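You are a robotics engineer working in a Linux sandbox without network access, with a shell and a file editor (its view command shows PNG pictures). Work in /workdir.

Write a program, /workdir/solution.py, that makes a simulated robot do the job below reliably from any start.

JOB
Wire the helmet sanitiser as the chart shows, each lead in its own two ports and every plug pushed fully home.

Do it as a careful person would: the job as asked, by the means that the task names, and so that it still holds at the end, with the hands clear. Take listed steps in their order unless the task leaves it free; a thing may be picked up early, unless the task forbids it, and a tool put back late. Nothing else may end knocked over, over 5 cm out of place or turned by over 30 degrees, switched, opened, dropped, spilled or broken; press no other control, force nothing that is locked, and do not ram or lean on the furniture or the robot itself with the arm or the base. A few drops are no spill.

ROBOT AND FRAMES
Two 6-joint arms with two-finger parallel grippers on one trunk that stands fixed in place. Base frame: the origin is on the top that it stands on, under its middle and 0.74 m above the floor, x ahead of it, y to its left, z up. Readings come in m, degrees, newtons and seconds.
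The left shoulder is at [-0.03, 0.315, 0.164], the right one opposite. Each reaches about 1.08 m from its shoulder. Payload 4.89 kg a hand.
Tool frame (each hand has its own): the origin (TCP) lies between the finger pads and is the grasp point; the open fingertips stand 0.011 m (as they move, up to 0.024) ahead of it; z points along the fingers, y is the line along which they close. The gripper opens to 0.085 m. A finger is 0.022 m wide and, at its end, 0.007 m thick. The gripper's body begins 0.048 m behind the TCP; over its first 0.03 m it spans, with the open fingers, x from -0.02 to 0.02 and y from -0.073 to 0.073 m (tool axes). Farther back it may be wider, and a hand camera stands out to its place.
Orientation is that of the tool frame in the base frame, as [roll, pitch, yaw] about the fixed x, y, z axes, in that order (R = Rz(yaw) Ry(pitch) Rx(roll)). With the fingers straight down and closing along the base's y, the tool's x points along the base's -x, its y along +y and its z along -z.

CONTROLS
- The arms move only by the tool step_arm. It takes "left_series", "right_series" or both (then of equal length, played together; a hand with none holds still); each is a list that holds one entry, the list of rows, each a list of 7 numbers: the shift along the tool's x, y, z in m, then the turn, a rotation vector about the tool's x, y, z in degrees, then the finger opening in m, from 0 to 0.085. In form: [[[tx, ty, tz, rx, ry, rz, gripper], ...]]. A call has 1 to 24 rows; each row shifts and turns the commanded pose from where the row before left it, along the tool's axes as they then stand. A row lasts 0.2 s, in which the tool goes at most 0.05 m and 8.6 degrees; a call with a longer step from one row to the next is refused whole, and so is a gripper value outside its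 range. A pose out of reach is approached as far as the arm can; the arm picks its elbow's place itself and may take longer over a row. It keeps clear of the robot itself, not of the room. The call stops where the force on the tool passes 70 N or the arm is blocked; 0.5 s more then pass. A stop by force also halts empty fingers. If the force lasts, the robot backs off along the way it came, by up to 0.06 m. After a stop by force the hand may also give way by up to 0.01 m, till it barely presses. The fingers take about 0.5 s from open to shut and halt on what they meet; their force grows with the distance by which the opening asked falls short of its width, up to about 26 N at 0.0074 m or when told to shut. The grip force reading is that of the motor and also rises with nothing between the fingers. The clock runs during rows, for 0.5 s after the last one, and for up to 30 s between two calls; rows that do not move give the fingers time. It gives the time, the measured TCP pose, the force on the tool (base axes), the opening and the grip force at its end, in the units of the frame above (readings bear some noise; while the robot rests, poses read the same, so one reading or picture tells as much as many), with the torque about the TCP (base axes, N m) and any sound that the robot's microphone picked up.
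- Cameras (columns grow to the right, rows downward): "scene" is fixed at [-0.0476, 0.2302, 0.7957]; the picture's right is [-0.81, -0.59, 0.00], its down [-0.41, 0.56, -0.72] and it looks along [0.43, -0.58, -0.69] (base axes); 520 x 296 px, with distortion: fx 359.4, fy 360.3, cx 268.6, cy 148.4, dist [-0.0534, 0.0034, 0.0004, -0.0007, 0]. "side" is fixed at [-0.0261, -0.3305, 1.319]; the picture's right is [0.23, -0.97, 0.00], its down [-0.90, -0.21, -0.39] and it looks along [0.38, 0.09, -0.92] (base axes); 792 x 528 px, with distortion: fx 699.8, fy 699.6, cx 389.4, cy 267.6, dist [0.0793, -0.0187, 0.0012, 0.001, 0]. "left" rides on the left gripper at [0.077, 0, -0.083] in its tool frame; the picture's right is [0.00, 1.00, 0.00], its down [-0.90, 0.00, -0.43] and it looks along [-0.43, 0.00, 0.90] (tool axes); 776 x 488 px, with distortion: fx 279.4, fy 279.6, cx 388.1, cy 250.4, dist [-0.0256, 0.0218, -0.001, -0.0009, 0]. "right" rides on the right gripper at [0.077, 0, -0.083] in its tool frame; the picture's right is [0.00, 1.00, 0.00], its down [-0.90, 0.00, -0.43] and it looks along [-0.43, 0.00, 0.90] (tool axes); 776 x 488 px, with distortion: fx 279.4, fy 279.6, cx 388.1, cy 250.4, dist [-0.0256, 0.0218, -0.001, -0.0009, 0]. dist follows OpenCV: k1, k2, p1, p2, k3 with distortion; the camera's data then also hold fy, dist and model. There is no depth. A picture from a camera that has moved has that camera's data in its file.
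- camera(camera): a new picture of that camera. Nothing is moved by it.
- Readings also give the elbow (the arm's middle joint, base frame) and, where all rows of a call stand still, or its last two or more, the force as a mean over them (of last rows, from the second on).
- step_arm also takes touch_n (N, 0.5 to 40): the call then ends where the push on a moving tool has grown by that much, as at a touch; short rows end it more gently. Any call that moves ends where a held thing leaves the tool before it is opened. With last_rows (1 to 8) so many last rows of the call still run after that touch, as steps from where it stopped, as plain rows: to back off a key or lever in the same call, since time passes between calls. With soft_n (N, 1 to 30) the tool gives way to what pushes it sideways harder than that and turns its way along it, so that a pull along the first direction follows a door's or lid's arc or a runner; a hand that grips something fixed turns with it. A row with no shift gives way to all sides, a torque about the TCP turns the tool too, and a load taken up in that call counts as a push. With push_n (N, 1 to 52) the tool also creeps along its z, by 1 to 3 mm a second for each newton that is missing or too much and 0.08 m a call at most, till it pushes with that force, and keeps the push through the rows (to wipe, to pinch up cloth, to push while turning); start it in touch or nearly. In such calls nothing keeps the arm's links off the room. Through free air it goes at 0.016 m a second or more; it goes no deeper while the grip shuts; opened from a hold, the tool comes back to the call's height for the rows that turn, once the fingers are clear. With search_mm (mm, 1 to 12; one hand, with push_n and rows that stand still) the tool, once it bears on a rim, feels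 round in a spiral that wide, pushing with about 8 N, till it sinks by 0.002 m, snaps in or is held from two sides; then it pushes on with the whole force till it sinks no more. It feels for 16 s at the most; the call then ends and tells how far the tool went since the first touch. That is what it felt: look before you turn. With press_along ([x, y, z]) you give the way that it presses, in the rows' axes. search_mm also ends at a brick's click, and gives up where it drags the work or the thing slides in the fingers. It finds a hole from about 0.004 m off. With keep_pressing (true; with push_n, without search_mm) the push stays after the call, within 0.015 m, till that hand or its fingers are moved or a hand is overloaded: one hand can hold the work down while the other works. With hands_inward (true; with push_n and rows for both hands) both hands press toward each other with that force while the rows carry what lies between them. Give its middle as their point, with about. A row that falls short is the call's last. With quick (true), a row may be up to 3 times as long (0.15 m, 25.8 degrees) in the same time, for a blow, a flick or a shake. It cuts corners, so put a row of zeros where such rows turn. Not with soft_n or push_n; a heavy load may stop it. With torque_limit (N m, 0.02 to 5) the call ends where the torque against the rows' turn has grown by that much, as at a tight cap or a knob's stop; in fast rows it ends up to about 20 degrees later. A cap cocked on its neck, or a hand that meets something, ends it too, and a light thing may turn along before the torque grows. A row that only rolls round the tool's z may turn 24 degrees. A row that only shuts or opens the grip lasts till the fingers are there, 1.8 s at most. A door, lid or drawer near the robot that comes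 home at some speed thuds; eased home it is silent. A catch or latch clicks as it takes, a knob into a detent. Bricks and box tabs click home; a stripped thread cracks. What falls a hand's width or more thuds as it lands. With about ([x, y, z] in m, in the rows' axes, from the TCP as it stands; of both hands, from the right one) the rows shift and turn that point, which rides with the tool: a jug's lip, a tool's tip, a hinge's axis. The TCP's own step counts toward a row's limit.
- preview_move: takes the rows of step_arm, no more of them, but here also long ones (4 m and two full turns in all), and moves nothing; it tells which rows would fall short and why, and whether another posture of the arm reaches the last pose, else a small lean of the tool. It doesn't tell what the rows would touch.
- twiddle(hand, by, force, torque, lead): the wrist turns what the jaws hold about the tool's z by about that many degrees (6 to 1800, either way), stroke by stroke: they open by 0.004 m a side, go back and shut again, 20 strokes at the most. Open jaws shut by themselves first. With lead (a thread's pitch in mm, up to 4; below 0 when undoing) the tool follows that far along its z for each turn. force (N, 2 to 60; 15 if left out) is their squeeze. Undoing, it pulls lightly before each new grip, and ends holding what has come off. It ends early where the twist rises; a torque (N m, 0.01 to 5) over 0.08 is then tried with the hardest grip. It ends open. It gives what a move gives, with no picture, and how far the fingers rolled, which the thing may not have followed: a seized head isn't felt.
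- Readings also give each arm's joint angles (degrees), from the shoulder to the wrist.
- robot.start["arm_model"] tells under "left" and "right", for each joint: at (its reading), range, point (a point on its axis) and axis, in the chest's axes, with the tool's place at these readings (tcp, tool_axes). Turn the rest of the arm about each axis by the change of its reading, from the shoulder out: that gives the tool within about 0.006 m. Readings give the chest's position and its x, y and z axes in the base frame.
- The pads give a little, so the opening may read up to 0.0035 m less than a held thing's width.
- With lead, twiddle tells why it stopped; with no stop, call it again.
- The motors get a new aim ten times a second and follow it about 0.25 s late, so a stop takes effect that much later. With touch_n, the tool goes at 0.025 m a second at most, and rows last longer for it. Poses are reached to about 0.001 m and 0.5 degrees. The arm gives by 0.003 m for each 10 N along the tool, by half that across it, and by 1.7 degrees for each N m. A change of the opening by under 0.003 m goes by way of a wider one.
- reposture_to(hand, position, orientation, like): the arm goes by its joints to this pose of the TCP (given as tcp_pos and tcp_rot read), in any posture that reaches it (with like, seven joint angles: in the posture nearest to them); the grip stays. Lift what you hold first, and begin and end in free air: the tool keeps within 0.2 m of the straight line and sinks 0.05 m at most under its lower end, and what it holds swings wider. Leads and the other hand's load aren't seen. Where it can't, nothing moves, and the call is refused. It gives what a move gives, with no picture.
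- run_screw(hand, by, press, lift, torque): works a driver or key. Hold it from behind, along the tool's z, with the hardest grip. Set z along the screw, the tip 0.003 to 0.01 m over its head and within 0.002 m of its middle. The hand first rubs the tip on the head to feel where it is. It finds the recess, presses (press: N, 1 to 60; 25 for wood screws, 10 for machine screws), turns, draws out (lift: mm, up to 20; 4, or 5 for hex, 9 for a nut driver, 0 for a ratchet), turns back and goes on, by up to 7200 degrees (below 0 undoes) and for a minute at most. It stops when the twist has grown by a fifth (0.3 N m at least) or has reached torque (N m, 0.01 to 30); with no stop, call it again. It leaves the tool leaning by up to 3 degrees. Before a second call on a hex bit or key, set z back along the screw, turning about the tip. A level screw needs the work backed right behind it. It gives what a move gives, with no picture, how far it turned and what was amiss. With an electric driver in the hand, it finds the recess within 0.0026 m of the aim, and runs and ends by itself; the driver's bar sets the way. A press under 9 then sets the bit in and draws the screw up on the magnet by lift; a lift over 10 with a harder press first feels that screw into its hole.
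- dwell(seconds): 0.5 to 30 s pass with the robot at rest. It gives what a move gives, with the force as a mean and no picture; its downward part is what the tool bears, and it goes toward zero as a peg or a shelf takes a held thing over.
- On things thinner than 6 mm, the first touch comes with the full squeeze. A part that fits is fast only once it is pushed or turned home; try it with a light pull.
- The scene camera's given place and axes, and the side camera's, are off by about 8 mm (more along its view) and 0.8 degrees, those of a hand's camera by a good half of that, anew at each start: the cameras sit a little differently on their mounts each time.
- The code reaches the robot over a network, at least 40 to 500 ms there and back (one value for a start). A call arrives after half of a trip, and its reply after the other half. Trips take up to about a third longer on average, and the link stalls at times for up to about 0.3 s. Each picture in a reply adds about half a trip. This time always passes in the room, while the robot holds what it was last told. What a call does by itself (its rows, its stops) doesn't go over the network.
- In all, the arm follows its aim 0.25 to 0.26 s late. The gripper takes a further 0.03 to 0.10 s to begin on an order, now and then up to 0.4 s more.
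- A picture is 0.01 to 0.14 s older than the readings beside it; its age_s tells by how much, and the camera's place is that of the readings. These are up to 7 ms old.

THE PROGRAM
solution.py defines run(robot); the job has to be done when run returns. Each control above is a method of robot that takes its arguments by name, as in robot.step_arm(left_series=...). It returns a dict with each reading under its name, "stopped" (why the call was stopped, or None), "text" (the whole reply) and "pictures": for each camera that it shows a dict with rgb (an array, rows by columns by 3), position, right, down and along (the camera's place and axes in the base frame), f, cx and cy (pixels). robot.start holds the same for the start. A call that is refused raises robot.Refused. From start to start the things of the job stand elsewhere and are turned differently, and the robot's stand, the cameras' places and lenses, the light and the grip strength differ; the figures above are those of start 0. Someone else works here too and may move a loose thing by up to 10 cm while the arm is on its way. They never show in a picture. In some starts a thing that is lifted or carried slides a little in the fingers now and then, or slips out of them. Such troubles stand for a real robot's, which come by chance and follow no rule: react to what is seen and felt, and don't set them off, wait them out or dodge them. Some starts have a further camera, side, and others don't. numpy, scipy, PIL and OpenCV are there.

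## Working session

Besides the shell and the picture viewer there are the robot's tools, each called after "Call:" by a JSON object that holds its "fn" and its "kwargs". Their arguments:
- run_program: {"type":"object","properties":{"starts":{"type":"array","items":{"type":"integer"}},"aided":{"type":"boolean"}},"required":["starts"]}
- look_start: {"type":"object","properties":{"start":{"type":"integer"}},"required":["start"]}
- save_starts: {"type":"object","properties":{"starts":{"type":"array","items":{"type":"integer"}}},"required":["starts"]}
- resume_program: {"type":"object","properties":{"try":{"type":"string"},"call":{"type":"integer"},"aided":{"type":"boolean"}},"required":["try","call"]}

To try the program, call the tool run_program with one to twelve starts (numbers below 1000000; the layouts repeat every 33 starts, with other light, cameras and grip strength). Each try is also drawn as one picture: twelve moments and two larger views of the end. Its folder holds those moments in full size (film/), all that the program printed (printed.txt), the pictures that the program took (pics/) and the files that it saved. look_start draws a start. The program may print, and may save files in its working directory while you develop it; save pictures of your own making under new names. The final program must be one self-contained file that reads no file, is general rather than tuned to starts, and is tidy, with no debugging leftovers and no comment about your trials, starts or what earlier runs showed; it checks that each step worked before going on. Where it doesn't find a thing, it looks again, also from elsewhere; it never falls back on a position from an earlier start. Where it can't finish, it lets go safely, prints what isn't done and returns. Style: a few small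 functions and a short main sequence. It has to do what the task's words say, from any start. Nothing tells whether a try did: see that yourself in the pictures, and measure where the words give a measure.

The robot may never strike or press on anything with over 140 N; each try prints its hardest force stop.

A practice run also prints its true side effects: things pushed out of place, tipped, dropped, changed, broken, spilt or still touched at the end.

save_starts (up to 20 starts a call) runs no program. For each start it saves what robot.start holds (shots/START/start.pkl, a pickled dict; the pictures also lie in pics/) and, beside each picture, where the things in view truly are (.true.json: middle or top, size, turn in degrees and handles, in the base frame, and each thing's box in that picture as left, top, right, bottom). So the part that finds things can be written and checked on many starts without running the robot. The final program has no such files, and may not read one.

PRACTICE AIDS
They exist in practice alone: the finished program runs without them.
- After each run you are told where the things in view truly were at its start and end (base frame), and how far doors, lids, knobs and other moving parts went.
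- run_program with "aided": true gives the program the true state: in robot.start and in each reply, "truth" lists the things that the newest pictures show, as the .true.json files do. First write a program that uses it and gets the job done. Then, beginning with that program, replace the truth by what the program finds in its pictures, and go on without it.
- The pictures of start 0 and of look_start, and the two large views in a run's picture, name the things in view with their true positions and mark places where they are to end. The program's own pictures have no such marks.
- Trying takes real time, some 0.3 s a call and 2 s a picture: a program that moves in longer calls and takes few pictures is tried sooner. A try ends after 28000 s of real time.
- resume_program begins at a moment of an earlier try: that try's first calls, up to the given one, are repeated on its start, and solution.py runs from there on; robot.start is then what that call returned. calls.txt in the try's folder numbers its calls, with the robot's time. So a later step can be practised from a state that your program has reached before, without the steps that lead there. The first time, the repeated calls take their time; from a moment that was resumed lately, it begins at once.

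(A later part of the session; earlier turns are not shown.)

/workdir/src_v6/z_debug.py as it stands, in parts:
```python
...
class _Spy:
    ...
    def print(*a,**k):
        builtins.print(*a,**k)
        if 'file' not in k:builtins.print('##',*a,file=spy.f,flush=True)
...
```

Call:
{"fn": "run_program", "kwargs": {"starts": [478776,966777,219886,928072,290951,513527,901267,715120]}}

```text
start 478776: the program ran to its end; ended at 341 s after 246 calls; force stops 0; side effects: none; picture: runs/039_start478776/film.png
truly, at the start (base frame, m): red lead middle [0.184, -0.079, 0.003]; red plug middle [0.334, 0.136, 0.007], turned 84.0 degrees; red plug middle [0.283, -0.322, 0.007], turned 84.0 degrees; yellow lead middle [0.195, -0.091, 0.003]; yellow plug middle [0.325, 0.049, 0.007], turned 78.0 degrees; yellow plug middle [0.255, -0.273, 0.007], turned 78.0 degrees; blue lead middle [0.244, -0.129, 0.003]; blue plug middle [0.293, -0.016, 0.007], turned 102.0 degrees; blue plug middle [0.334, -0.212, 0.007], turned 102.0 degrees; wiring chart middle [0.596, -0.105, 0.303], turned -88.0 degrees; polisher leaflet middle [0.591, 0.35, 0.303], turned -90.0 degrees
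truly, at the end (base frame, m): red lead middle [0.229, -0.169, 0.012]; red plug middle [0.375, 0.011, 0.04], turned 89.0 degrees; red plug middle [0.375, -0.365, 0.04], turned 90.0 degrees; yellow lead middle [0.257, 0.013, 0.017]; yellow plug middle [0.375, 0.135, 0.04], turned 89.0 degrees; yellow plug middle [0.375, -0.1, 0.04], turned 90.0 degrees; blue lead middle [0.299, -0.133, 0.028]; blue plug middle [0.375, -0.044, 0.04], turned 89.0 degrees; blue plug middle [0.375, -0.224, 0.04], turned 89.0 degrees; wiring chart middle [0.596, -0.105, 0.303], turned -88.0 degrees

start 966777: the program ran to its end; ended at 312 s after 249 calls; force stops 0; side effects: none; picture: runs/039_start966777/film.png
truly, at the start (base frame, m): red lead middle [0.216, -0.178, 0.003]; red plug middle [0.375, 0.03, 0.007], turned 81.0 degrees; red plug middle [0.304, -0.424, 0.007], turned 81.0 degrees; yellow lead middle [0.252, -0.193, 0.003]; yellow plug middle [0.34, -0.021, 0.007], turned 94.0 degrees; yellow plug middle [0.358, -0.35, 0.007], turned 93.0 degrees; blue lead middle [0.249, -0.167, 0.004]; blue plug middle [0.31, -0.059, 0.007], turned 99.0 degrees; blue plug middle [0.33, -0.257, 0.007], turned 98.0 degrees; wiring chart middle [0.643, -0.146, 0.303], turned -90.0 degrees; polisher leaflet middle [0.641, 0.3, 0.303], turned -90.0 degrees
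truly, at the end (base frame, m): red lead middle [0.286, -0.21, 0.011]; red plug middle [0.425, -0.04, 0.04], turned 90.0 degrees; red plug middle [0.425, -0.415, 0.04], turned 90.0 degrees; yellow lead middle [0.324, -0.064, 0.02]; yellow plug middle [0.425, 0.085, 0.04], turned 90.0 degrees; yellow plug middle [0.425, -0.15, 0.04], turned 90.0 degrees; blue lead middle [0.349, -0.185, 0.031]; blue plug middle [0.425, -0.095, 0.04], turned 90.0 degrees; blue plug middle [0.425, -0.275, 0.04], turned 90.0 degrees; wiring chart middle [0.643, -0.146, 0.303], turned -90.0 degrees; worn pad middle [0.355, 0.202, 0.021], turned -90.0 degrees; pad board middle [0.355, 0.202, 0.004], turned -90.0 degrees

start 219886: the program ran to its end; ended at 283 s after 229 calls; force stops 0; side effects: none; picture: runs/039_start219886/film.png
truly, at the start (base frame, m): red lead middle [0.208, -0.131, 0.003]; red plug middle [0.348, 0.091, 0.007], turned 86.0 degrees; red plug middle [0.319, -0.368, 0.007], turned 86.0 degrees; yellow lead middle [0.228, -0.14, 0.003]; yellow plug middle [0.32, 0.028, 0.007], turned 92.0 degrees; yellow plug middle [0.332, -0.301, 0.007], turned 92.0 degrees; blue lead middle [0.238, -0.155, 0.003]; blue plug middle [0.317, -0.062, 0.007], turned 85.0 degrees; blue plug middle [0.3, -0.261, 0.007], turned 85.0 degrees; wiring chart middle [0.601, -0.16, 0.303], turned -90.0 degrees; polisher leaflet middle [0.591, 0.3, 0.303], turned -90.0 degrees
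truly, at the end (base frame, m): red lead middle [0.233, -0.213, 0.012]; red plug middle [0.375, -0.04, 0.04], turned 90.0 degrees; red plug middle [0.375, -0.415, 0.04], turned 90.0 degrees; yellow lead middle [0.258, -0.041, 0.017]; yellow plug middle [0.375, 0.085, 0.04], turned 90.0 degrees; yellow plug middle [0.375, -0.15, 0.04], turned 91.0 degrees; blue lead middle [0.3, -0.185, 0.028]; blue plug middle [0.375, -0.095, 0.04], turned 90.0 degrees; blue plug middle [0.375, -0.275, 0.04], turned 90.0 degrees; wiring chart middle [0.601, -0.16, 0.303], turned -90.0 degrees; worn pad middle [0.305, 0.202, 0.021], turned -90.0 degrees; pad board middle [0.305, 0.202, 0.004], turned -90.0 degrees

start 928072: the program ran to its end; ended at 329 s after 256 calls; force stops 0; side effects: none; picture: runs/039_start928072/film.png
truly, at the start (base frame, m): red lead middle [0.236, -0.239, 0.003]; red plug middle [0.363, -0.01, 0.007], turned 89.0 degrees; red plug middle [0.358, -0.47, 0.007], turned 89.0 degrees; yellow lead middle [0.305, -0.205, 0.003]; yellow plug middle [0.409, -0.043, 0.007], turned 88.0 degrees; yellow plug middle [0.397, -0.373, 0.007], turned 88.0 degrees; blue lead middle [0.321, -0.205, 0.003]; blue plug middle [0.371, -0.093, 0.007], turned 101.0 degrees; blue plug middle [0.411, -0.289, 0.007], turned 101.0 degrees; wiring chart middle [0.639, -0.232, 0.303], turned -90.0 degrees; worn pad middle [0.355, 0.152, 0.021], turned -90.0 degrees; pad board middle [0.355, 0.152, 0.004], turned -90.0 degrees; polisher leaflet middle [0.641, 0.25, 0.303], turned -90.0 degrees; spindle thumb nut middle [0.38, 0.3, 0.109], turned -90.0 degrees; clamp flange middle [0.38, 0.3, 0.097], turned -90.0 degrees; new pad middle [0.38,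 0.3, 0.081], turned -90.0 degrees
truly, at the end (base frame, m): red lead middle [0.283, -0.263, 0.013]; red plug middle [0.425, -0.09, 0.04], turned 90.0 degrees; red plug middle [0.425, -0.465, 0.04], turned 90.0 degrees; yellow lead middle [0.307, -0.088, 0.017]; yellow plug middle [0.425, 0.035, 0.04], turned 90.0 degrees; yellow plug middle [0.425, -0.2, 0.04], turned 90.0 degrees; blue lead middle [0.35, -0.235, 0.027]; blue plug middle [0.425, -0.145, 0.04], turned 90.0 degrees; blue plug middle [0.425, -0.325, 0.039], turned 90.0 degrees; spindle thumb nut middle [0.38, 0.3, 0.109], turned -90.0 degrees; clamp flange middle [0.38, 0.3, 0.097], turned -90.0 degrees; new pad middle [0.38, 0.3, 0.081], turned -90.0 degrees; spindle polisher middle [0.38, 0.3, 0.058], turned -90.0 degrees; polisher leaflet middle [0.641, 0.25, 0.303], turned -90.0 degrees; worn pad middle [0.355, 0.152, 0.021], turned -90.0 degrees; wiring chart middle [0.639, -0.232, 0.303], turned -90.0 degrees

start 290951: the program ran to its end; ended at 399 s after 262 calls; force stops 0; side effects: none; picture: runs/039_start290951/film.png
truly, at the start (base frame, m): red lead middle [0.097, -0.067, 0.003]; red plug middle [0.259, 0.138, 0.007], turned 80.0 degrees; red plug middle [0.182, -0.315, 0.007], turned 80.0 degrees; yellow lead middle [0.162, -0.11, 0.003]; yellow plug middle [0.266, 0.051, 0.007], turned 88.0 degrees; yellow plug middle [0.253, -0.279, 0.007], turned 88.0 degrees; blue lead middle [0.185, -0.093, 0.003]; blue plug middle [0.275, -0.009, 0.007], turned 78.0 degrees; blue plug middle [0.235, -0.205, 0.007], turned 78.0 degrees; wiring chart middle [0.541, -0.12, 0.303], turned -90.0 degrees; polisher leaflet middle [0.541, 0.35, 0.303], turned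 -90.0 degrees; worn pad middle [0.255, 0.252, 0.021], turned -90.0 degrees
truly, at the end (base frame, m): red lead middle [0.177, -0.167, 0.013]; red plug middle [0.325, 0.01, 0.04], turned 89.0 degrees; red plug middle [0.325, -0.365, 0.04], turned 90.0 degrees; yellow lead middle [0.207, 0.017, 0.017]; yellow plug middle [0.325, 0.135, 0.04], turned 90.0 degrees; yellow plug middle [0.325, -0.1, 0.04], turned 90.0 degrees; blue lead middle [0.25, -0.135, 0.028]; blue plug middle [0.325, -0.045, 0.04], turned 90.0 degrees; blue plug middle [0.325, -0.225, 0.04], turned 90.0 degrees; wiring chart middle [0.541, -0.12, 0.303], turned -90.0 degrees

start 513527: the program ran to its end; ended at 355 s after 281 calls; force stops 0; side effects: none; picture: runs/039_start513527/film.png
truly, at the start (base frame, m): red lead middle [0.144, -0.11, 0.003]; red plug middle [0.263, 0.122, 0.007], turned 93.0 degrees; red plug middle [0.277, -0.338, 0.007], turned 89.0 degrees; yellow lead middle [0.136, -0.143, 0.003]; yellow plug middle [0.225, 0.035, 0.007], turned 103.0 degrees; yellow plug middle [0.248, -0.292, 0.007], turned 98.0 degrees; blue lead middle [0.165, -0.105, 0.003]; blue plug middle [0.264, -0.033, 0.007], turned 71.0 degrees; blue plug middle [0.201, -0.223, 0.007], turned 71.0 degrees; wiring chart middle [0.543, -0.104, 0.303], turned -89.0 degrees; polisher leaflet middle [0.541, 0.35, 0.303], turned -90.0 degrees
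truly, at the end (base frame, m): red lead middle [0.2, -0.141, 0.013]; red plug middle [0.325, 0.01, 0.04], turned 90.0 degrees; red plug middle [0.325, -0.365, 0.04], turned 90.0 degrees; yellow lead middle [0.209, 0.001, 0.017]; yellow plug middle [0.325, 0.135, 0.04], turned 90.0 degrees; yellow plug middle [0.325, -0.1, 0.04], turned 90.0 degrees; blue lead middle [0.25, -0.135, 0.027]; blue plug middle [0.325, -0.045, 0.04], turned 89.0 degrees; blue plug middle [0.325, -0.225, 0.04], turned 90.0 degrees; wiring chart middle [0.543, -0.104, 0.303], turned -89.0 degrees

start 901267: the program ran to its end; ended at 305 s after 250 calls; force stops 0; side effects: none; picture: runs/039_start901267/film.png
truly, at the start (base frame, m): red lead middle [0.234, -0.199, 0.003]; red plug middle [0.338, 0.041, 0.007], turned 95.0 degrees; red plug middle [0.38, -0.417, 0.007], turned 95.0 degrees; yellow lead middle [0.298, -0.183, 0.003]; yellow plug middle [0.374, -0.007, 0.007], turned 97.0 degrees; yellow plug middle [0.415, -0.334, 0.007], turned 97.0 degrees; blue lead middle [0.324, -0.165, 0.003]; blue plug middle [0.378, -0.055, 0.007], turned 99.0 degrees; blue plug middle [0.41, -0.253, 0.007], turned 99.0 degrees; wiring chart middle [0.647, -0.153, 0.303], turned -91.0 degrees; worn pad middle [0.355, 0.202, 0.021], turned -90.0 degrees; pad board middle [0.355, 0.202, 0.004], turned -90.0 degrees; polisher leaflet middle [0.641, 0.3, 0.303], turned -90.0 degrees
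truly, at the end (base frame, m): red lead middle [0.287, -0.206, 0.012]; red plug middle [0.425, -0.04, 0.04], turned 90.0 degrees; red plug middle [0.425, -0.415, 0.04], turned 90.0 degrees; yellow lead middle [0.311, -0.042, 0.018]; yellow plug middle [0.425, 0.085, 0.04], turned 90.0 degrees; yellow plug middle [0.425, -0.15, 0.04], turned 90.0 degrees; blue lead middle [0.35, -0.185, 0.028]; blue plug middle [0.425, -0.095, 0.04], turned 90.0 degrees; blue plug middle [0.425, -0.275, 0.04], turned 90.0 degrees; wiring chart middle [0.647, -0.153, 0.303], turned -91.0 degrees; worn pad middle [0.355, 0.202, 0.021], turned -90.0 degrees; pad board middle [0.355, 0.202, 0.004], turned -90.0 degrees

start 715120: the program ran to its end; ended at 363 s after 268 calls; force stops 0; side effects: none; picture: runs/039_start715120/film.png
truly, at the start (base frame, m): red lead middle [0.211, -0.254, 0.003]; red plug middle [0.323, -0.023, 0.007], turned 94.0 degrees; red plug middle [0.349, -0.479, 0.007], turned 92.0 degrees; yellow lead middle [0.194, -0.214, 0.003]; yellow plug middle [0.31, -0.062, 0.007], turned 82.0 degrees; yellow plug middle [0.271, -0.39, 0.007], turned 81.0 degrees; blue lead middle [0.208, -0.2, 0.005]; blue plug middle [0.305, -0.129, 0.007], turned 68.0 degrees; blue plug middle [0.245, -0.319, 0.007], turned 69.0 degrees; wiring chart middle [0.603, -0.226, 0.303], turned -90.0 degrees; polisher leaflet middle [0.591, 0.25, 0.303], turned -90.0 degrees; worn pad middle [0.305, 0.152, 0.021], turned -90.0 degrees
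truly, at the end (base frame, m): red lead middle [0.247, -0.247, 0.012]; red plug middle [0.375, -0.09, 0.04], turned 90.0 degrees; red plug middle [0.375, -0.465, 0.04], turned 89.0 degrees; yellow lead middle [0.259, -0.098, 0.021]; yellow plug middle [0.375, 0.035, 0.04], turned 90.0 degrees; yellow plug middle [0.375, -0.2, 0.041], turned 90.0 degrees; blue lead middle [0.299, -0.236, 0.029]; blue plug middle [0.375, -0.145, 0.04], turned 90.0 degrees; blue plug middle [0.375, -0.325, 0.04], turned 91.0 degrees; wiring chart middle [0.603, -0.226, 0.303], turned -90.0 degrees; worn pad middle [0.305, 0.152, 0.021], turned -90.0 degrees; pad board middle [0.305, 0.152, 0.004], turned -90.0 degrees; polisher leaflet middle [0.591, 0.25, 0.303], turned -90.0 degrees; spindle thumb nut middle [0.33, 0.3, 0.109], turned -90.0 degrees
```

Call:
{"fn": "run_program", "kwargs": {"starts": [178281,577467,258228,821918,328774,359730,573262,698550]}}

```text
start 178281: the program ran to its end; ended at 397 s after 274 calls; force stops 0; side effects: none; picture: runs/040_start178281/film.png
truly, at the start (base frame, m): red lead middle [0.232, -0.306, 0.003]; red plug middle [0.345, -0.07, 0.007], turned 93.0 degrees; red plug middle [0.369, -0.529, 0.007], turned 93.0 degrees; yellow lead middle [0.284, -0.296, 0.003]; yellow plug middle [0.371, -0.125, 0.007], turned 95.0 degrees; yellow plug middle [0.397, -0.454, 0.007], turned 90.0 degrees; blue lead middle [0.322, -0.321, 0.003]; blue plug middle [0.372, -0.204, 0.007], turned 106.0 degrees; blue plug middle [0.407, -0.404, 0.007], turned 105.0 degrees; polisher leaflet middle [0.641, 0.2, 0.303], turned -90.0 degrees; wiring chart middle [0.648, -0.277, 0.303], turned -91.0 degrees; spindle thumb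 nut middle [0.38, 0.25, 0.109], turned -90.0 degrees; worn pad middle [0.355, 0.102, 0.021], turned -90.0 degrees; clamp flange middle [0.38, 0.25, 0.097], turned -90.0 degrees; pad board middle [0.355, 0.102, 0.004], turned -90.0 degrees; new pad middle [0.38, 0.25, 0.081], turned -90.0 degrees
truly, at the end (base frame, m): red lead middle [0.282, -0.311, 0.012]; red plug middle [0.425, -0.14, 0.04], turned 90.0 degrees; red plug middle [0.425, -0.515, 0.04], turned 91.0 degrees; yellow lead middle [0.314, -0.146, 0.019]; yellow plug middle [0.425, -0.015, 0.04], turned 90.0 degrees; yellow plug middle [0.425, -0.25, 0.04], turned 90.0 degrees; blue lead middle [0.35, -0.285, 0.028]; blue plug middle [0.425, -0.195, 0.04], turned 90.0 degrees; blue plug middle [0.425, -0.375, 0.04], turned 90.0 degrees; spindle thumb nut middle [0.38, 0.25, 0.109], turned -90.0 degrees; clamp flange middle [0.38, 0.25, 0.097], turned -90.0 degrees; new pad middle [0.38, 0.25, 0.081], turned -90.0 degrees; spindle polisher middle [0.38, 0.25, 0.058], turned -90.0 degrees; polisher leaflet middle [0.641, 0.2, 0.303], turned -90.0 degrees; worn pad middle [0.355, 0.102, 0.021], turned -90.0 degrees; wiring chart middle [0.648, -0.277, 0.303], turned -91.0 degrees
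Looking again: the yellow plug slid in the fingers

start 577467: the program ran to its end; ended at 309 s after 251 calls; force stops 0; side effects: none; picture: runs/040_start577467/film.png
truly, at the start (base frame, m): red lead middle [0.251, -0.245, 0.003]; red plug middle [0.372, -0.013, 0.007], turned 91.0 degrees; red plug middle [0.38, -0.473, 0.007], turned 91.0 degrees; yellow lead middle [0.298, -0.233, 0.003]; yellow plug middle [0.376, -0.066, 0.007], turned 90.0 degrees; yellow plug middle [0.41, -0.393, 0.007], turned 93.0 degrees; blue lead middle [0.297, -0.204, 0.005]; blue plug middle [0.373, -0.109, 0.007], turned 86.0 degrees; blue plug middle [0.364, -0.305, 0.007], turned 89.0 degrees; wiring chart middle [0.642, -0.202, 0.303], turned -91.0 degrees; polisher leaflet middle [0.641, 0.25, 0.303], turned -90.0 degrees; worn pad middle [0.355, 0.152, 0.021], turned -90.0 degrees; pad board middle [0.355, 0.152, 0.004], turned -90.0 degrees; spindle thumb nut middle [0.38, 0.3, 0.109], turned -90.0 degrees; clamp flange middle [0.38, 0.3, 0.097], turned -90.0 degrees; new pad middle [0.38, 0.3, 0.081], turned -90.0 degrees
truly, at the end (base frame, m): red lead middle [0.284, -0.256, 0.012]; red plug middle [0.425, -0.09, 0.04], turned 90.0 degrees; red plug middle [0.425, -0.465, 0.04], turned 90.0 degrees; yellow lead middle [0.311, -0.091, 0.018]; yellow plug middle [0.425, 0.035, 0.04], turned 90.0 degrees; yellow plug middle [0.425, -0.2, 0.04], turned 90.0 degrees; blue lead middle [0.35, -0.235, 0.027]; blue plug middle [0.425, -0.145, 0.04], turned 90.0 degrees; blue plug middle [0.425, -0.325, 0.04], turned 90.0 degrees; spindle thumb nut middle [0.38, 0.3, 0.109], turned -90.0 degrees; clamp flange middle [0.38, 0.3, 0.097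], turned -90.0 degrees; new pad middle [0.38, 0.3, 0.081], turned -90.0 degrees; spindle polisher middle [0.38, 0.3, 0.058], turned -90.0 degrees; polisher leaflet middle [0.641, 0.25, 0.303], turned -90.0 degrees; worn pad middle [0.355, 0.152, 0.021], turned -90.0 degrees; wiring chart middle [0.642, -0.202, 0.303], turned -91.0 degrees

start 258228: the program ran to its end; ended at 305 s after 250 calls; force stops 0; side effects: none; picture: runs/040_start258228/film.png
truly, at the start (base frame, m): red lead middle [0.248, -0.25, 0.003]; red plug middle [0.357, -0.012, 0.007], turned 94.0 degrees; red plug middle [0.388, -0.471, 0.007], turned 94.0 degrees; yellow lead middle [0.263, -0.231, 0.003]; yellow plug middle [0.376, -0.076, 0.007], turned 84.0 degrees; yellow plug middle [0.344, -0.405, 0.007], turned 85.0 degrees; blue lead middle [0.322, -0.276, 0.003]; blue plug middle [0.383, -0.17, 0.007], turned 95.0 degrees; blue plug middle [0.401, -0.369, 0.007], turned 95.0 degrees; wiring chart middle [0.652, -0.215, 0.303], turned -90.0 degrees; worn pad middle [0.355, 0.152, 0.021], turned -90.0 degrees; polisher leaflet middle [0.641, 0.25, 0.303], turned -90.0 degrees; pad board middle [0.355, 0.152, 0.004], turned -90.0 degrees; spindle thumb nut middle [0.38, 0.3, 0.109], turned -90.0 degrees; clamp flange middle [0.38, 0.3, 0.097], turned -90.0 degrees; new pad middle [0.38, 0.3, 0.081], turned -90.0 degrees
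truly, at the end (base frame, m): red lead middle [0.281, -0.262, 0.012]; red plug middle [0.425, -0.09, 0.04], turned 90.0 degrees; red plug middle [0.425, -0.465, 0.04], turned 90.0 degrees; yellow lead middle [0.31, -0.088, 0.019]; yellow plug middle [0.425, 0.035, 0.04], turned 89.0 degrees; yellow plug middle [0.425, -0.2, 0.04], turned 90.0 degrees; blue lead middle [0.349, -0.236, 0.027]; blue plug middle [0.425, -0.145, 0.04], turned 91.0 degrees; blue plug middle [0.425, -0.325, 0.04], turned 91.0 degrees; spindle thumb nut middle [0.38, 0.3, 0.109], turned -90.0 degrees; clamp flange middle [0.38, 0.3, 0.097], turned -90.0 degrees; new pad middle [0.38, 0.3, 0.081], turned -90.0 degrees; spindle polisher middle [0.38, 0.3, 0.058], turned -90.0 degrees; polisher leaflet middle [0.641, 0.25, 0.303], turned -90.0 degrees; worn pad middle [0.355, 0.152, 0.021], turned -90.0 degrees; pad board middle [0.355, 0.152, 0.004], turned -90.0 degrees

start 821918: the program ran to its end; ended at 287 s after 246 calls; force stops 0; side effects: none; picture: runs/040_start821918/film.png
truly, at the start (base frame, m): red lead middle [0.165, -0.111, 0.003]; red plug middle [0.268, 0.13, 0.007], turned 95.0 degrees; red plug middle [0.31, -0.328, 0.007], turned 95.0 degrees; yellow lead middle [0.236, -0.109, 0.003]; yellow plug middle [0.364, 0.034, 0.007], turned 79.0 degrees; yellow plug middle [0.301, -0.29, 0.007], turned 79.0 degrees; blue lead middle [0.196, -0.019, 0.003]; blue plug middle [0.279, 0.071, 0.007], turned 83.0 degrees; blue plug middle [0.254, -0.127, 0.007], turned 83.0 degrees; wiring chart middle [0.591, -0.194, 0.303], turned -89.0 degrees; polisher leaflet middle [0.591, 0.35, 0.303], turned -90.0 degrees
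truly, at the end (base frame, m): red lead middle [0.233, -0.163, 0.013]; red plug middle [0.375, 0.01, 0.04], turned 90.0 degrees; red plug middle [0.375, -0.365, 0.04], turned 90.0 degrees; yellow lead middle [0.257, 0.013, 0.018]; yellow plug middle [0.375, 0.135, 0.04], turned 90.0 degrees; yellow plug middle [0.375, -0.1, 0.04], turned 90.0 degrees; blue lead middle [0.299, -0.134, 0.029]; blue plug middle [0.375, -0.045, 0.04], turned 90.0 degrees; blue plug middle [0.375, -0.225, 0.041], turned 90.0 degrees; wiring chart middle [0.591, -0.194, 0.303], turned -89.0 degrees

start 328774: the program ran to its end; ended at 377 s after 249 calls; force stops 0; side effects: none; picture: runs/040_start328774/film.png
truly, at the start (base frame, m): red lead middle [0.234, -0.266, 0.003]; red plug middle [0.324, -0.02, 0.007], turned 98.0 degrees; red plug middle [0.391, -0.475, 0.007], turned 98.0 degrees; yellow lead middle [0.272, -0.264, 0.003]; yellow plug middle [0.342, -0.086, 0.007], turned 102.0 degrees; yellow plug middle [0.401, -0.41, 0.007], turned 95.0 degrees; blue lead middle [0.287, -0.248, 0.003]; blue plug middle [0.352, -0.146, 0.007], turned 91.0 degrees; blue plug middle [0.363, -0.346, 0.007], turned 92.0 degrees; wiring chart middle [0.643, -0.276, 0.303], turned -92.0 degrees; polisher leaflet middle [0.641, 0.2, 0.303], turned -90.0 degrees; worn pad middle [0.355, 0.102, 0.021], turned -90.0 degrees; pad board middle [0.355, 0.102, 0.004], turned -90.0 degrees; spindle thumb nut middle [0.38, 0.25, 0.109], turned -90.0 degrees; clamp flange middle [0.38, 0.25, 0.097], turned -90.0 degrees; new pad middle [0.38, 0.25, 0.081], turned -90.0 degrees
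truly, at the end (base frame, m): red lead middle [0.283, -0.313, 0.013]; red plug middle [0.425, -0.14, 0.04], turned 90.0 degrees; red plug middle [0.425, -0.515, 0.04], turned 90.0 degrees; yellow lead middle [0.309, -0.142, 0.017]; yellow plug middle [0.425, -0.015, 0.04], turned 90.0 degrees; yellow plug middle [0.425, -0.25, 0.04], turned 90.0 degrees; blue lead middle [0.35, -0.285, 0.028]; blue plug middle [0.425, -0.195, 0.04], turned 90.0 degrees; blue plug middle [0.425, -0.375, 0.04], turned 90.0 degrees; spindle thumb nut middle [0.38, 0.25, 0.109], turned -90.0 degrees; clamp flange middle [0.38, 0.25, 0.097], turned -90.0 degrees; new pad middle [0.38, 0.25, 0.081], turned -90.0 degrees; spindle polisher middle [0.38, 0.25, 0.058], turned -90.0 degrees; polisher leaflet middle [0.641, 0.2, 0.303], turned -90.0 degrees; worn pad middle [0.355, 0.102, 0.021], turned -90.0 degrees; wiring chart middle [0.643, -0.276, 0.303], turned -92.0 degrees

start 359730: the program ran to its end; ended at 370 s after 245 calls; force stops 0; side effects: none; picture: runs/040_start359730/film.png
truly, at the start (base frame, m): red lead middle [0.18, -0.118, 0.003]; red plug middle [0.276, 0.126, 0.007], turned 97.0 degrees; red plug middle [0.332, -0.33, 0.007], turned 97.0 degrees; yellow lead middle [0.255, -0.135, 0.003]; yellow plug middle [0.325, 0.043, 0.007], turned 101.0 degrees; yellow plug middle [0.379, -0.282, 0.007], turned 97.0 degrees; blue lead middle [0.247, -0.12, 0.005]; blue plug middle [0.305, -0.014, 0.007], turned 95.0 degrees; blue plug middle [0.33, -0.212, 0.007], turned 95.0 degrees; wiring chart middle [0.591, -0.132, 0.303], turned -91.0 degrees; polisher leaflet middle [0.591, 0.35, 0.303], turned -90.0 degrees
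truly, at the end (base frame, m): red lead middle [0.233, -0.163, 0.013]; red plug middle [0.375, 0.01, 0.04], turned 89.0 degrees; red plug middle [0.375, -0.365, 0.04], turned 90.0 degrees; yellow lead middle [0.257, 0.013, 0.017]; yellow plug middle [0.375, 0.135, 0.04], turned 90.0 degrees; yellow plug middle [0.375, -0.1, 0.04], turned 89.0 degrees; blue lead middle [0.3, -0.135, 0.028]; blue plug middle [0.375, -0.045, 0.04], turned 90.0 degrees; blue plug middle [0.375, -0.225, 0.04], turned 90.0 degrees; wiring chart middle [0.591, -0.132, 0.303], turned -91.0 degrees

start 573262: the program ran to its end; ended at 316 s after 248 calls; force stops 0; side effects: none; picture: runs/040_start573262/film.png
truly, at the start (base frame, m): red lead middle [0.221, -0.103, 0.003]; red plug middle [0.402, 0.085, 0.007], turned 75.0 degrees; red plug middle [0.28, -0.358, 0.007], turned 75.0 degrees; yellow lead middle [0.297, -0.131, 0.003]; yellow plug middle [0.4, 0.03, 0.007], turned 89.0 degrees; yellow plug middle [0.389, -0.3, 0.007], turned 88.0 degrees; blue lead middle [0.263, -0.122, 0.004]; blue plug middle [0.367, -0.055, 0.007], turned 69.0 degrees; blue plug middle [0.291, -0.24, 0.007], turned 71.0 degrees; wiring chart middle [0.64, -0.163, 0.303], turned -91.0 degrees; polisher leaflet middle [0.641, 0.3, 0.303], turned -90.0 degrees; worn pad middle [0.355, 0.202, 0.021], turned -90.0 degrees; pad board middle [0.355, 0.202, 0.004], turned -90.0 degrees; spindle thumb nut middle [0.38, 0.35, 0.109], turned -90.0 degrees; clamp flange middle [0.38, 0.35, 0.097], turned -90.0 degrees; new pad middle [0.38, 0.35, 0.081], turned -90.0 degrees
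truly, at the end (base frame, m): red lead middle [0.283, -0.22, 0.013]; red plug middle [0.425, -0.04, 0.04], turned 90.0 degrees; red plug middle [0.425, -0.415, 0.04], turned 90.0 degrees; yellow lead middle [0.308, -0.038, 0.017]; yellow plug middle [0.425, 0.085, 0.04], turned 90.0 degrees; yellow plug middle [0.425, -0.15, 0.04], turned 90.0 degrees; blue lead middle [0.35, -0.185, 0.028]; blue plug middle [0.425, -0.095, 0.04], turned 90.0 degrees; blue plug middle [0.425, -0.275, 0.04], turned 90.0 degrees; wiring chart middle [0.64, -0.163, 0.303], turned -91.0 degrees; worn pad middle [0.355, 0.202, 0.021], turned -90.0 degrees; pad board middle [0.355, 0.202, 0.004], turned -90.0 degrees

start 698550: the program ran to its end; ended at 283 s after 245 calls; force stops 0; side effects: none; picture: runs/040_start698550/film.png
truly, at the start (base frame, m): red lead middle [0.181, -0.117, 0.003]; red plug middle [0.329, 0.099, 0.007], turned 84.0 degrees; red plug middle [0.283, -0.359, 0.007], turned 84.0 degrees; yellow lead middle [0.209, -0.088, 0.003]; yellow plug middle [0.343, 0.05, 0.007], turned 76.0 degrees; yellow plug middle [0.266, -0.271, 0.007], turned 77.0 degrees; blue lead middle [0.259, -0.118, 0.003]; blue plug middle [0.35, -0.036, 0.007], turned 78.0 degrees; blue plug middle [0.307, -0.231, 0.007], turned 78.0 degrees; wiring chart middle [0.591, -0.12, 0.303], turned -90.0 degrees; polisher leaflet middle [0.591, 0.35, 0.303], turned -90.0 degrees; worn pad middle [0.305, 0.252, 0.021], turned -90.0 degrees
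truly, at the end (base frame, m): red lead middle [0.231, -0.166, 0.013]; red plug middle [0.375, 0.01, 0.04], turned 90.0 degrees; red plug middle [0.375, -0.365, 0.04], turned 90.0 degrees; yellow lead middle [0.259, 0.012, 0.017]; yellow plug middle [0.375, 0.135, 0.04], turned 90.0 degrees; yellow plug middle [0.375, -0.1, 0.04], turned 90.0 degrees; blue lead middle [0.3, -0.135, 0.028]; blue plug middle [0.375, -0.045, 0.04], turned 90.0 degrees; blue plug middle [0.375, -0.225, 0.04], turned 91.0 degrees; wiring chart middle [0.591, -0.12, 0.303], turned -90.0 degrees
```

Call:
{"fn": "run_program", "kwargs": {"starts": [692801,658777,571388,962568,571990,524915,438063,298710]}}

```text
start 692801: the program ran to its end; ended at 309 s after 250 calls; force stops 0; side effects: none; picture: runs/041_start692801/film.png
truly, at the start (base frame, m): red lead middle [0.128, -0.091, 0.003]; red plug middle [0.275, 0.125, 0.007], turned 84.0 degrees; red plug middle [0.23, -0.332, 0.007], turned 84.0 degrees; yellow lead middle [0.186, -0.116, 0.003]; yellow plug middle [0.252, 0.063, 0.007], turned 100.0 degrees; yellow plug middle [0.311, -0.261, 0.007], turned 100.0 degrees; blue lead middle [0.21, -0.125, 0.003]; blue plug middle [0.267, -0.017, 0.007], turned 98.0 degrees; blue plug middle [0.293, -0.215, 0.007], turned 98.0 degrees; wiring chart middle [0.541, -0.162, 0.303], turned -91.0 degrees; polisher leaflet middle [0.541, 0.35, 0.303], turned -90.0 degrees; worn pad middle [0.255, 0.252, 0.021], turned -90.0 degrees
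truly, at the end (base frame, m): red lead middle [0.184, -0.163, 0.013]; red plug middle [0.325, 0.01, 0.04], turned 89.0 degrees; red plug middle [0.325, -0.365, 0.04], turned 90.0 degrees; yellow lead middle [0.208, 0.013, 0.017]; yellow plug middle [0.325, 0.136, 0.04], turned 89.0 degrees; yellow plug middle [0.325, -0.1, 0.04], turned 90.0 degrees; blue lead middle [0.249, -0.134, 0.028]; blue plug middle [0.325, -0.045, 0.04], turned 90.0 degrees; blue plug middle [0.325, -0.224, 0.04], turned 89.0 degrees; wiring chart middle [0.541, -0.162, 0.303], turned -91.0 degrees

start 658777: the program ran to its end; ended at 322 s after 227 calls; force stops 0; side effects: none; picture: runs/041_start658777/film.png
truly, at the start (base frame, m): red lead middle [0.259, -0.189, 0.003]; red plug middle [0.409, 0.028, 0.007], turned 84.0 degrees; red plug middle [0.361, -0.43, 0.007], turned 84.0 degrees; yellow lead middle [0.249, -0.099, 0.003]; yellow plug middle [0.295, 0.09, 0.007], turned 111.0 degrees; yellow plug middle [0.393, -0.225, 0.007], turned 109.0 degrees; blue lead middle [0.284, -0.17, 0.004]; blue plug middle [0.371, -0.084, 0.007], turned 79.0 degrees; blue plug middle [0.336, -0.281, 0.007], turned 80.0 degrees; wiring chart middle [0.648, -0.203, 0.303], turned -91.0 degrees; polisher leaflet middle [0.641, 0.3, 0.303], turned -90.0 degrees; worn pad middle [0.355, 0.202, 0.021], turned -90.0 degrees; pad board middle [0.355, 0.202, 0.004], turned -90.0 degrees; spindle thumb nut middle [0.38, 0.35, 0.109], turned -90.0 degrees
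truly, at the end (base frame, m): red lead middle [0.283, -0.214, 0.012]; red plug middle [0.425, -0.415, 0.04], turned 90.0 degrees; yellow lead middle [0.309, -0.041, 0.016]; yellow plug middle [0.425, -0.15, 0.04], turned 90.0 degrees; blue lead middle [0.349, -0.185, 0.03]; blue plug middle [0.425, -0.095, 0.04], turned 89.0 degrees; blue plug middle [0.425, -0.275, 0.04], turned 90.0 degrees; wiring chart middle [0.648, -0.203, 0.303], turned -91.0 degrees; pad board middle [0.355, 0.202, 0.004], turned -90.0 degrees

start 571388: the program ran to its end; ended at 317 s after 240 calls; force stops 0; side effects: none; picture: runs/041_start571388/film.png
truly, at the start (base frame, m): red lead middle [0.162, -0.112, 0.003]; red plug middle [0.311, 0.104, 0.007], turned 86.0 degrees; red plug middle [0.267, -0.355, 0.007], turned 85.0 degrees; yellow lead middle [0.21, -0.039, 0.004]; yellow plug middle [0.255, 0.151, 0.007], turned 110.0 degrees; yellow plug middle [0.352, -0.164, 0.007], turned 108.0 degrees; blue lead middle [0.227, -0.114, 0.003]; blue plug middle [0.305, -0.021, 0.007], turned 85.0 degrees; blue plug middle [0.29, -0.22, 0.007], turned 84.0 degrees; wiring chart middle [0.591, -0.12, 0.303], turned -90.0 degrees; polisher leaflet middle [0.591, 0.35, 0.303], turned -90.0 degrees; worn pad middle [0.305, 0.252, 0.021], turned -90.0 degrees
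truly, at the end (base frame, m): red lead middle [0.234, -0.163, 0.013]; red plug middle [0.375, 0.01, 0.04], turned 90.0 degrees; red plug middle [0.375, -0.365, 0.04], turned 90.0 degrees; yellow lead middle [0.258, 0.009, 0.017]; yellow plug middle [0.375, 0.135, 0.04], turned 90.0 degrees; yellow plug middle [0.375, -0.101, 0.04], turned 92.0 degrees; blue lead middle [0.3, -0.135, 0.028]; blue plug middle [0.375, -0.045, 0.04], turned 90.0 degrees; blue plug middle [0.375, -0.225, 0.04], turned 90.0 degrees; wiring chart middle [0.591, -0.12, 0.303], turned -90.0 degrees

start 962568: the program ran to its end; ended at 261 s after 227 calls; force stops 0; side effects: none; picture: runs/041_start962568/film.png
truly, at the start (base frame, m): red lead middle [0.207, -0.143, 0.003]; red plug middle [0.342, 0.082, 0.007], turned 88.0 degrees; red plug middle [0.323, -0.378, 0.007], turned 88.0 degrees; yellow lead middle [0.232, -0.144, 0.003]; yellow plug middle [0.34, 0.016, 0.007], turned 86.0 degrees; yellow plug middle [0.317, -0.307, 0.007], turned 92.0 degrees; blue lead middle [0.222, -0.145, 0.005]; blue plug middle [0.263, -0.027, 0.007], turned 108.0 degrees; blue plug middle [0.316, -0.218, 0.007], turned 110.0 degrees; wiring chart middle [0.596, -0.111, 0.303], turned -90.0 degrees; polisher leaflet middle [0.591, 0.35, 0.303], turned -90.0 degrees
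truly, at the end (base frame, m): red lead middle [0.236, -0.156, 0.011]; red plug middle [0.375, 0.01, 0.04], turned 90.0 degrees; red plug middle [0.375, -0.365, 0.04], turned 90.0 degrees; yellow lead middle [0.26, 0.01, 0.018]; yellow plug middle [0.375, 0.135, 0.04], turned 90.0 degrees; yellow plug middle [0.375, -0.1, 0.04], turned 90.0 degrees; blue lead middle [0.3, -0.135, 0.027]; blue plug middle [0.375, -0.045, 0.04], turned 90.0 degrees; blue plug middle [0.375, -0.225, 0.04], turned 90.0 degrees; wiring chart middle [0.596, -0.111, 0.303], turned -90.0 degrees

start 571990: the program ran to its end; ended at 324 s after 270 calls; force stops 0; side effects: none; picture: runs/041_start571990/film.png
truly, at the start (base frame, m): red lead middle [0.144, -0.103, 0.003]; red plug middle [0.275, 0.124, 0.007], turned 88.0 degrees; red plug middle [0.263, -0.336, 0.007], turned 88.0 degrees; yellow lead middle [0.234, -0.113, 0.005]; yellow plug middle [0.313, 0.076, 0.007], turned 96.0 degrees; yellow plug middle [0.345, -0.252, 0.007], turned 96.0 degrees; blue lead middle [0.196, -0.045, 0.004]; blue plug middle [0.245, 0.068, 0.007], turned 102.0 degrees; blue plug middle [0.286, -0.128, 0.007], turned 102.0 degrees; wiring chart middle [0.59, -0.125, 0.303], turned -89.0 degrees; polisher leaflet middle [0.591, 0.35, 0.303], turned -90.0 degrees
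truly, at the end (base frame, m): red lead middle [0.233, -0.164, 0.013]; red plug middle [0.375, 0.01, 0.04], turned 90.0 degrees; red plug middle [0.375, -0.365, 0.04], turned 90.0 degrees; yellow lead middle [0.258, -0.005, 0.021]; yellow plug middle [0.375, 0.135, 0.04], turned 90.0 degrees; yellow plug middle [0.375, -0.1, 0.04], turned 90.0 degrees; blue lead middle [0.3, -0.134, 0.029]; blue plug middle [0.375, -0.045, 0.04], turned 89.0 degrees; blue plug middle [0.375, -0.225, 0.04], turned 90.0 degrees; wiring chart middle [0.59, -0.125, 0.303], turned -89.0 degrees

start 524915: the program ran to its end; ended at 336 s after 249 calls; force stops 0; side effects: none; picture: runs/041_start524915/film.png
truly, at the start (base frame, m): red lead middle [0.157, -0.079, 0.003]; red plug middle [0.322, 0.124, 0.007], turned 79.0 degrees; red plug middle [0.237, -0.328, 0.007], turned 79.0 degrees; yellow lead middle [0.236, -0.116, 0.003]; yellow plug middle [0.302, 0.063, 0.007], turned 100.0 degrees; yellow plug middle [0.361, -0.261, 0.007], turned 100.0 degrees; blue lead middle [0.246, -0.089, 0.003]; blue plug middle [0.295, 0.023, 0.007], turned 101.0 degrees; blue plug middle [0.335, -0.173, 0.007], turned 101.0 degrees; wiring chart middle [0.602, -0.129, 0.303], turned -90.0 degrees; polisher leaflet middle [0.591, 0.35, 0.303], turned -90.0 degrees
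truly, at the end (base frame, m): red lead middle [0.233, -0.163, 0.012]; red plug middle [0.375, 0.01, 0.04], turned 89.0 degrees; red plug middle [0.375, -0.365, 0.04], turned 90.0 degrees; yellow lead middle [0.258, 0.011, 0.017]; yellow plug middle [0.375, 0.135, 0.04], turned 90.0 degrees; yellow plug middle [0.375, -0.1, 0.04], turned 90.0 degrees; blue lead middle [0.3, -0.134, 0.028]; blue plug middle [0.375, -0.045, 0.04], turned 90.0 degrees; blue plug middle [0.375, -0.225, 0.04], turned 90.0 degrees; wiring chart middle [0.602, -0.129, 0.303], turned -90.0 degrees

start 438063: the program ran to its end; ended at 265 s after 229 calls; force stops 0; side effects: none; picture: runs/041_start438063/film.png
truly, at the start (base frame, m): red lead middle [0.149, -0.146, 0.003]; red plug middle [0.204, 0.11, 0.007], turned 106.0 degrees; red plug middle [0.334, -0.331, 0.007], turned 106.0 degrees; yellow lead middle [0.22, -0.12, 0.003]; yellow plug middle [0.29, 0.049, 0.007], turned 94.0 degrees; yellow plug middle [0.35, -0.272, 0.007], turned 91.0 degrees; blue lead middle [0.245, -0.135, 0.003]; blue plug middle [0.274, -0.019, 0.007], turned 109.0 degrees; blue plug middle [0.35, -0.198, 0.007], turned 113.0 degrees; wiring chart middle [0.594, -0.092, 0.303], turned -91.0 degrees; polisher leaflet middle [0.591, 0.35, 0.303], turned -90.0 degrees
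truly, at the end (base frame, m): red lead middle [0.227, -0.168, 0.013]; red plug middle [0.375, 0.01, 0.04], turned 89.0 degrees; red plug middle [0.375, -0.365, 0.04], turned 89.0 degrees; yellow lead middle [0.257, 0.016, 0.017]; yellow plug middle [0.375, 0.135, 0.04], turned 90.0 degrees; yellow plug middle [0.375, -0.1, 0.04], turned 90.0 degrees; blue lead middle [0.299, -0.134, 0.028]; blue plug middle [0.375, -0.045, 0.04], turned 90.0 degrees; blue plug middle [0.375, -0.225, 0.04], turned 90.0 degrees; wiring chart middle [0.594, -0.092, 0.303], turned -91.0 degrees

start 298710: the program ran to its end; ended at 376 s after 247 calls; force stops 0; side effects: none; picture: runs/041_start298710/film.png
truly, at the start (base frame, m): red lead middle [0.223, -0.109, 0.003]; red plug middle [0.356, 0.117, 0.007], turned 88.0 degrees; red plug middle [0.341, -0.343, 0.007], turned 88.0 degrees; yellow lead middle [0.242, -0.133, 0.003]; yellow plug middle [0.326, 0.039, 0.007], turned 94.0 degrees; yellow plug middle [0.352, -0.29, 0.007], turned 95.0 degrees; blue lead middle [0.312, -0.127, 0.003]; blue plug middle [0.389, -0.032, 0.007], turned 86.0 degrees; blue plug middle [0.376, -0.232, 0.007], turned 86.0 degrees; wiring chart middle [0.641, -0.12, 0.303], turned -90.0 degrees; polisher leaflet middle [0.641, 0.35, 0.303], turned -90.0 degrees
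truly, at the end (base frame, m): red lead middle [0.288, -0.154, 0.011]; red plug middle [0.425, 0.011, 0.04], turned 89.0 degrees; red plug middle [0.425, -0.365, 0.04], turned 90.0 degrees; yellow lead middle [0.311, 0.01, 0.018]; yellow plug middle [0.425, 0.135, 0.04], turned 90.0 degrees; yellow plug middle [0.425, -0.1, 0.04], turned 90.0 degrees; blue lead middle [0.35, -0.135, 0.027]; blue plug middle [0.425, -0.045, 0.04], turned 89.0 degrees; blue plug middle [0.425, -0.225, 0.04], turned 90.0 degrees; wiring chart middle [0.641, -0.12, 0.303], turned -90.0 degrees
```

```bash
cd /workdir && for d in runs/03[89]_* runs/04[01]_*; do [ -s $d/printed.txt ] && echo $d $(cat $d/printed.txt); done; python3 - <<'E'
import json,glob,numpy as np
L=[l.split() for l in open('runs/040_start178281/calls.txt')]
p=0;o=[]
for l in L:
    t=float(l[1]);o.append('%s%s:%.1f'%(l[0],l[3][0],t-p));p=t
print(' '.join(o[55:]))
cams=[l[0] for l in L if l[3]=='camera']
fs=[f for f in sorted(glob.glob('/workdir/runs/040_start178281/pics/*.json')) if '/000_' not in f]
for c,f in zip(cams,fs):
    d=json.load(open(f))
    print(c,f.split('/')[-1][:5],np.round(np.array(d['position'])*1000).astype(int),end=' | ')
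from PIL import Image
fs=sorted(glob.glob('runs/041_start658777/pics/*.png'))[-6:]
W=Image.new('RGB',(3*480,2*400))
for i,f in enumerate(fs):
    W.paste(Image.open(f).crop((268,100,508,300)).resize((480,400),Image.LANCZOS),(i%3*480,i//3*400))
W.save('chk_658777.png')
E
```

```text
runs/040_start178281 Looking again: the yellow plug slid in the fingers
56c:0.3 57p:0.6 58s:2.4 59c:0.2 60p:0.5 61s:2.0 62c:0.3 63p:4.5 64s:2.1 65c:0.4 66s:4.6 67s:1.4 68c:0.2 69s:2.1 70s:1.4 71s:1.4 72c:0.2 73s:1.4 74s:4.0 75s:2.2 76s:1.3 77s:1.4 78p:0.3 79s:1.2 80c:0.3 81p:0.5 82s:2.1 83c:0.3 84p:0.4 85s:2.0 86c:0.3 87p:3.5 88s:2.8 89c:0.3 90s:4.6 91s:1.4 92c:0.3 93s:2.1 94s:1.3 95s:1.4 96c:0.3 97s:1.5 98s:1.3 99s:1.1 100s:1.2 101s:4.1 102s:2.2 103s:1.4 104s:1.4 105p:0.3 106s:1.2 107c:0.3 108p:0.5 109s:1.9 110c:0.3 111p:0.5 112s:1.9 113c:0.3 114s:6.5 115s:5.5 116s:2.4 117p:0.3 118s:3.5 119c:0.3 120s:4.4 121s:1.4 122c:0.2 123s:2.1 124s:1.4 125s:1.4 126c:0.2 127s:1.4 128s:1.2 129s:1.2 130s:4.4 131s:1.9 132s:1.4 133s:1.5 134p:0.3 135s:1.1 136c:0.3 137p:0.4 138s:2.2 139c:0.3 140p:0.4 141s:2.0 142c:0.3 143p:3.5 144s:2.4 145c:0.3 146s:4.7 147s:1.4 148c:0.3 149s:2.1 150s:1.4 151s:4.2 152s:1.2 153s:1.4 154s:1.7 155p:0.4 156s:2.8 157c:0.3 158p:0.6 159s:2.1 160c:0.3 161p:3.4 162s:3.1 163c:0.3 164s:4.4 165s:1.4 166c:0.3 167s:2.0 168s:3.2 169s:1.4 170c:0.2 171s:1.9 172s:3.2 173s:1.2 174s:1.3 175s:1.8 176p:0.2 177s:2.1 178c:0.3 179p:0.4 180s:2.0 181c:0.2 182p:3.5 183s:2.3 184c:0.4 185s:4.6 186s:1.4 187c:0.3 188s:2.0 189s:2.0 190s:1.3 191c:0.3 192s:1.5 193s:4.2 194s:1.9 195s:1.4 196s:1.4 197p:0.2 198s:1.3 199c:0.2 200p:0.6 201s:2.0 202c:0.2 203p:0.5 204s:2.1 205c:0.3 206p:3.1 207s:2.1 208c:0.3 209s:4.6 210s:1.4 211c:0.4 212s:2.0 213s:2.2 214s:1.4 215c:0.2 216s:1.5 217s:1.2 218s:3.9 219s:2.3 220s:1.3 221s:1.4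 222p:0.4 223s:1.2 224c:0.2 225p:0.5 226s:3.0 227c:0.3 228p:0.4 229s:2.0 230c:0.3 231p:2.6 232s:2.3 233c:0.2 234s:4.5 235s:1.4 236c:0.3 237s:2.0 238s:1.6 239s:1.4 240c:0.3 241s:1.5 242s:1.1 243s:4.0 244s:2.3 245s:1.3 246s:1.4 247p:0.3 248s:1.1 249c:0.3 250p:0.5 251s:2.4 252c:0.3 253p:0.4 254s:2.0 255c:0.3 256p:2.4 257s:2.2 258c:0.3 259p:0.5 260s:1.8 261c:0.2 262p:0.6 263s:1.3 264c:0.3 265p:0.5 266s:1.3 267c:0.3 268p:0.5 269s:1.8 270c:0.3 271p:0.5 272s:1.9 273c:0.3 274s:3.4
5 006_r [ 221 -112  321] | 8 010_r [ 315 -112  166] | 11 013_r [ 319 -157  214] | 14 017_r [ 315 -297  165] | 17 020_r [ 303 -204  191] | 20 024_r [314 -21 174] | 23 027_r [ 312 -389  175] | 26 031_r [ 310 -531  172] | 29 034_r [ 310 -451  139] | 35 042_l [ 277 -240  156] | 38 046_l [ 301 -104  164] | 41 049_l [ 306 -149  213] | 44 053_l [ 302 -288  163] | 47 056_l [299 -16 173] | 50 060_l [ 297 -373  172] | 53 063_l [ 296 -435  138] | 56 066_l [ 323 -410  158] | 59 070_l [ 300 -357  346] | 62 074_l [ 299 -176  349] | 65 078_l [ 282 -232  157] | 68 082_l [ 283 -232   97] | 72 087_l [ 309 -195  132] | 80 097_l [ 294 -195  162] | 83 100_l [ 298 -356  348] | 86 103_l [ 297 -175  345] | 89 108_l [ 305 -387  155] | 92 111_l [ 316 -389   97] | 96 116_l [ 307 -376  129] | 107 129_l [ 296 -377  162] | 110 132_l [ 297 -352  348] | 113 136_l [ 296 -176  345] | 119 144_r [ 280 -534  157] | 122 147_r [ 279 -533   97] | 126 152_r [ 314 -516  128] | 136 163_r [ 298 -515  166] | 139 166_r [ 300 -356  352] | 142 170_r [ 304 -176  346] | 145 173_r [254 -78 158] | 148 177_r [252 -76  98] | 157 187_r [ 300 -354  350] | 160 190_r [ 301 -173  350] | 163 194_r [ 304 -455  156] | 166 197_r [ 304 -456   99] | 170 202_r [ 312 -249  132] | 178 210_r [ 301 -356  348] | 181 214_r [ 300 -174  347] | 184 217_r [ 309 -301  157] | 187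 220_r [ 308 -301  100] | 191 225_r [ 310 -249  134] | 199 234_r [ 298 -251  162] | 202 237_r [ 296 -357  345] | 205 240_r [ 297 -178  350] | 208 243_r [290 -79 156] | 211 247_r [290 -80  99] | 215 251_r [310 -17 131] | 224 261_r [300 -17 163] | 227 264_r [ 297 -356  347] | 230 267_r [ 298 -176  345] | 233 270_r [289 -87 158] | 236 274_r [287 -84  97] | 240 278_r [ 311 -141  129] | 249 288_r [ 298 -140  165] | 252 291_r [ 297 -356  348] | 255 294_r [ 298 -178  347] | 258 297_r [298 -15 162] | 261 300_r [ 297 -139  161] | 264 303_r [ 296 -193  165] | 267 306_r [ 299 -251  163] | 270 310_r [ 300 -376  163] | 273 313_r [ 297 -518  162] | 
```

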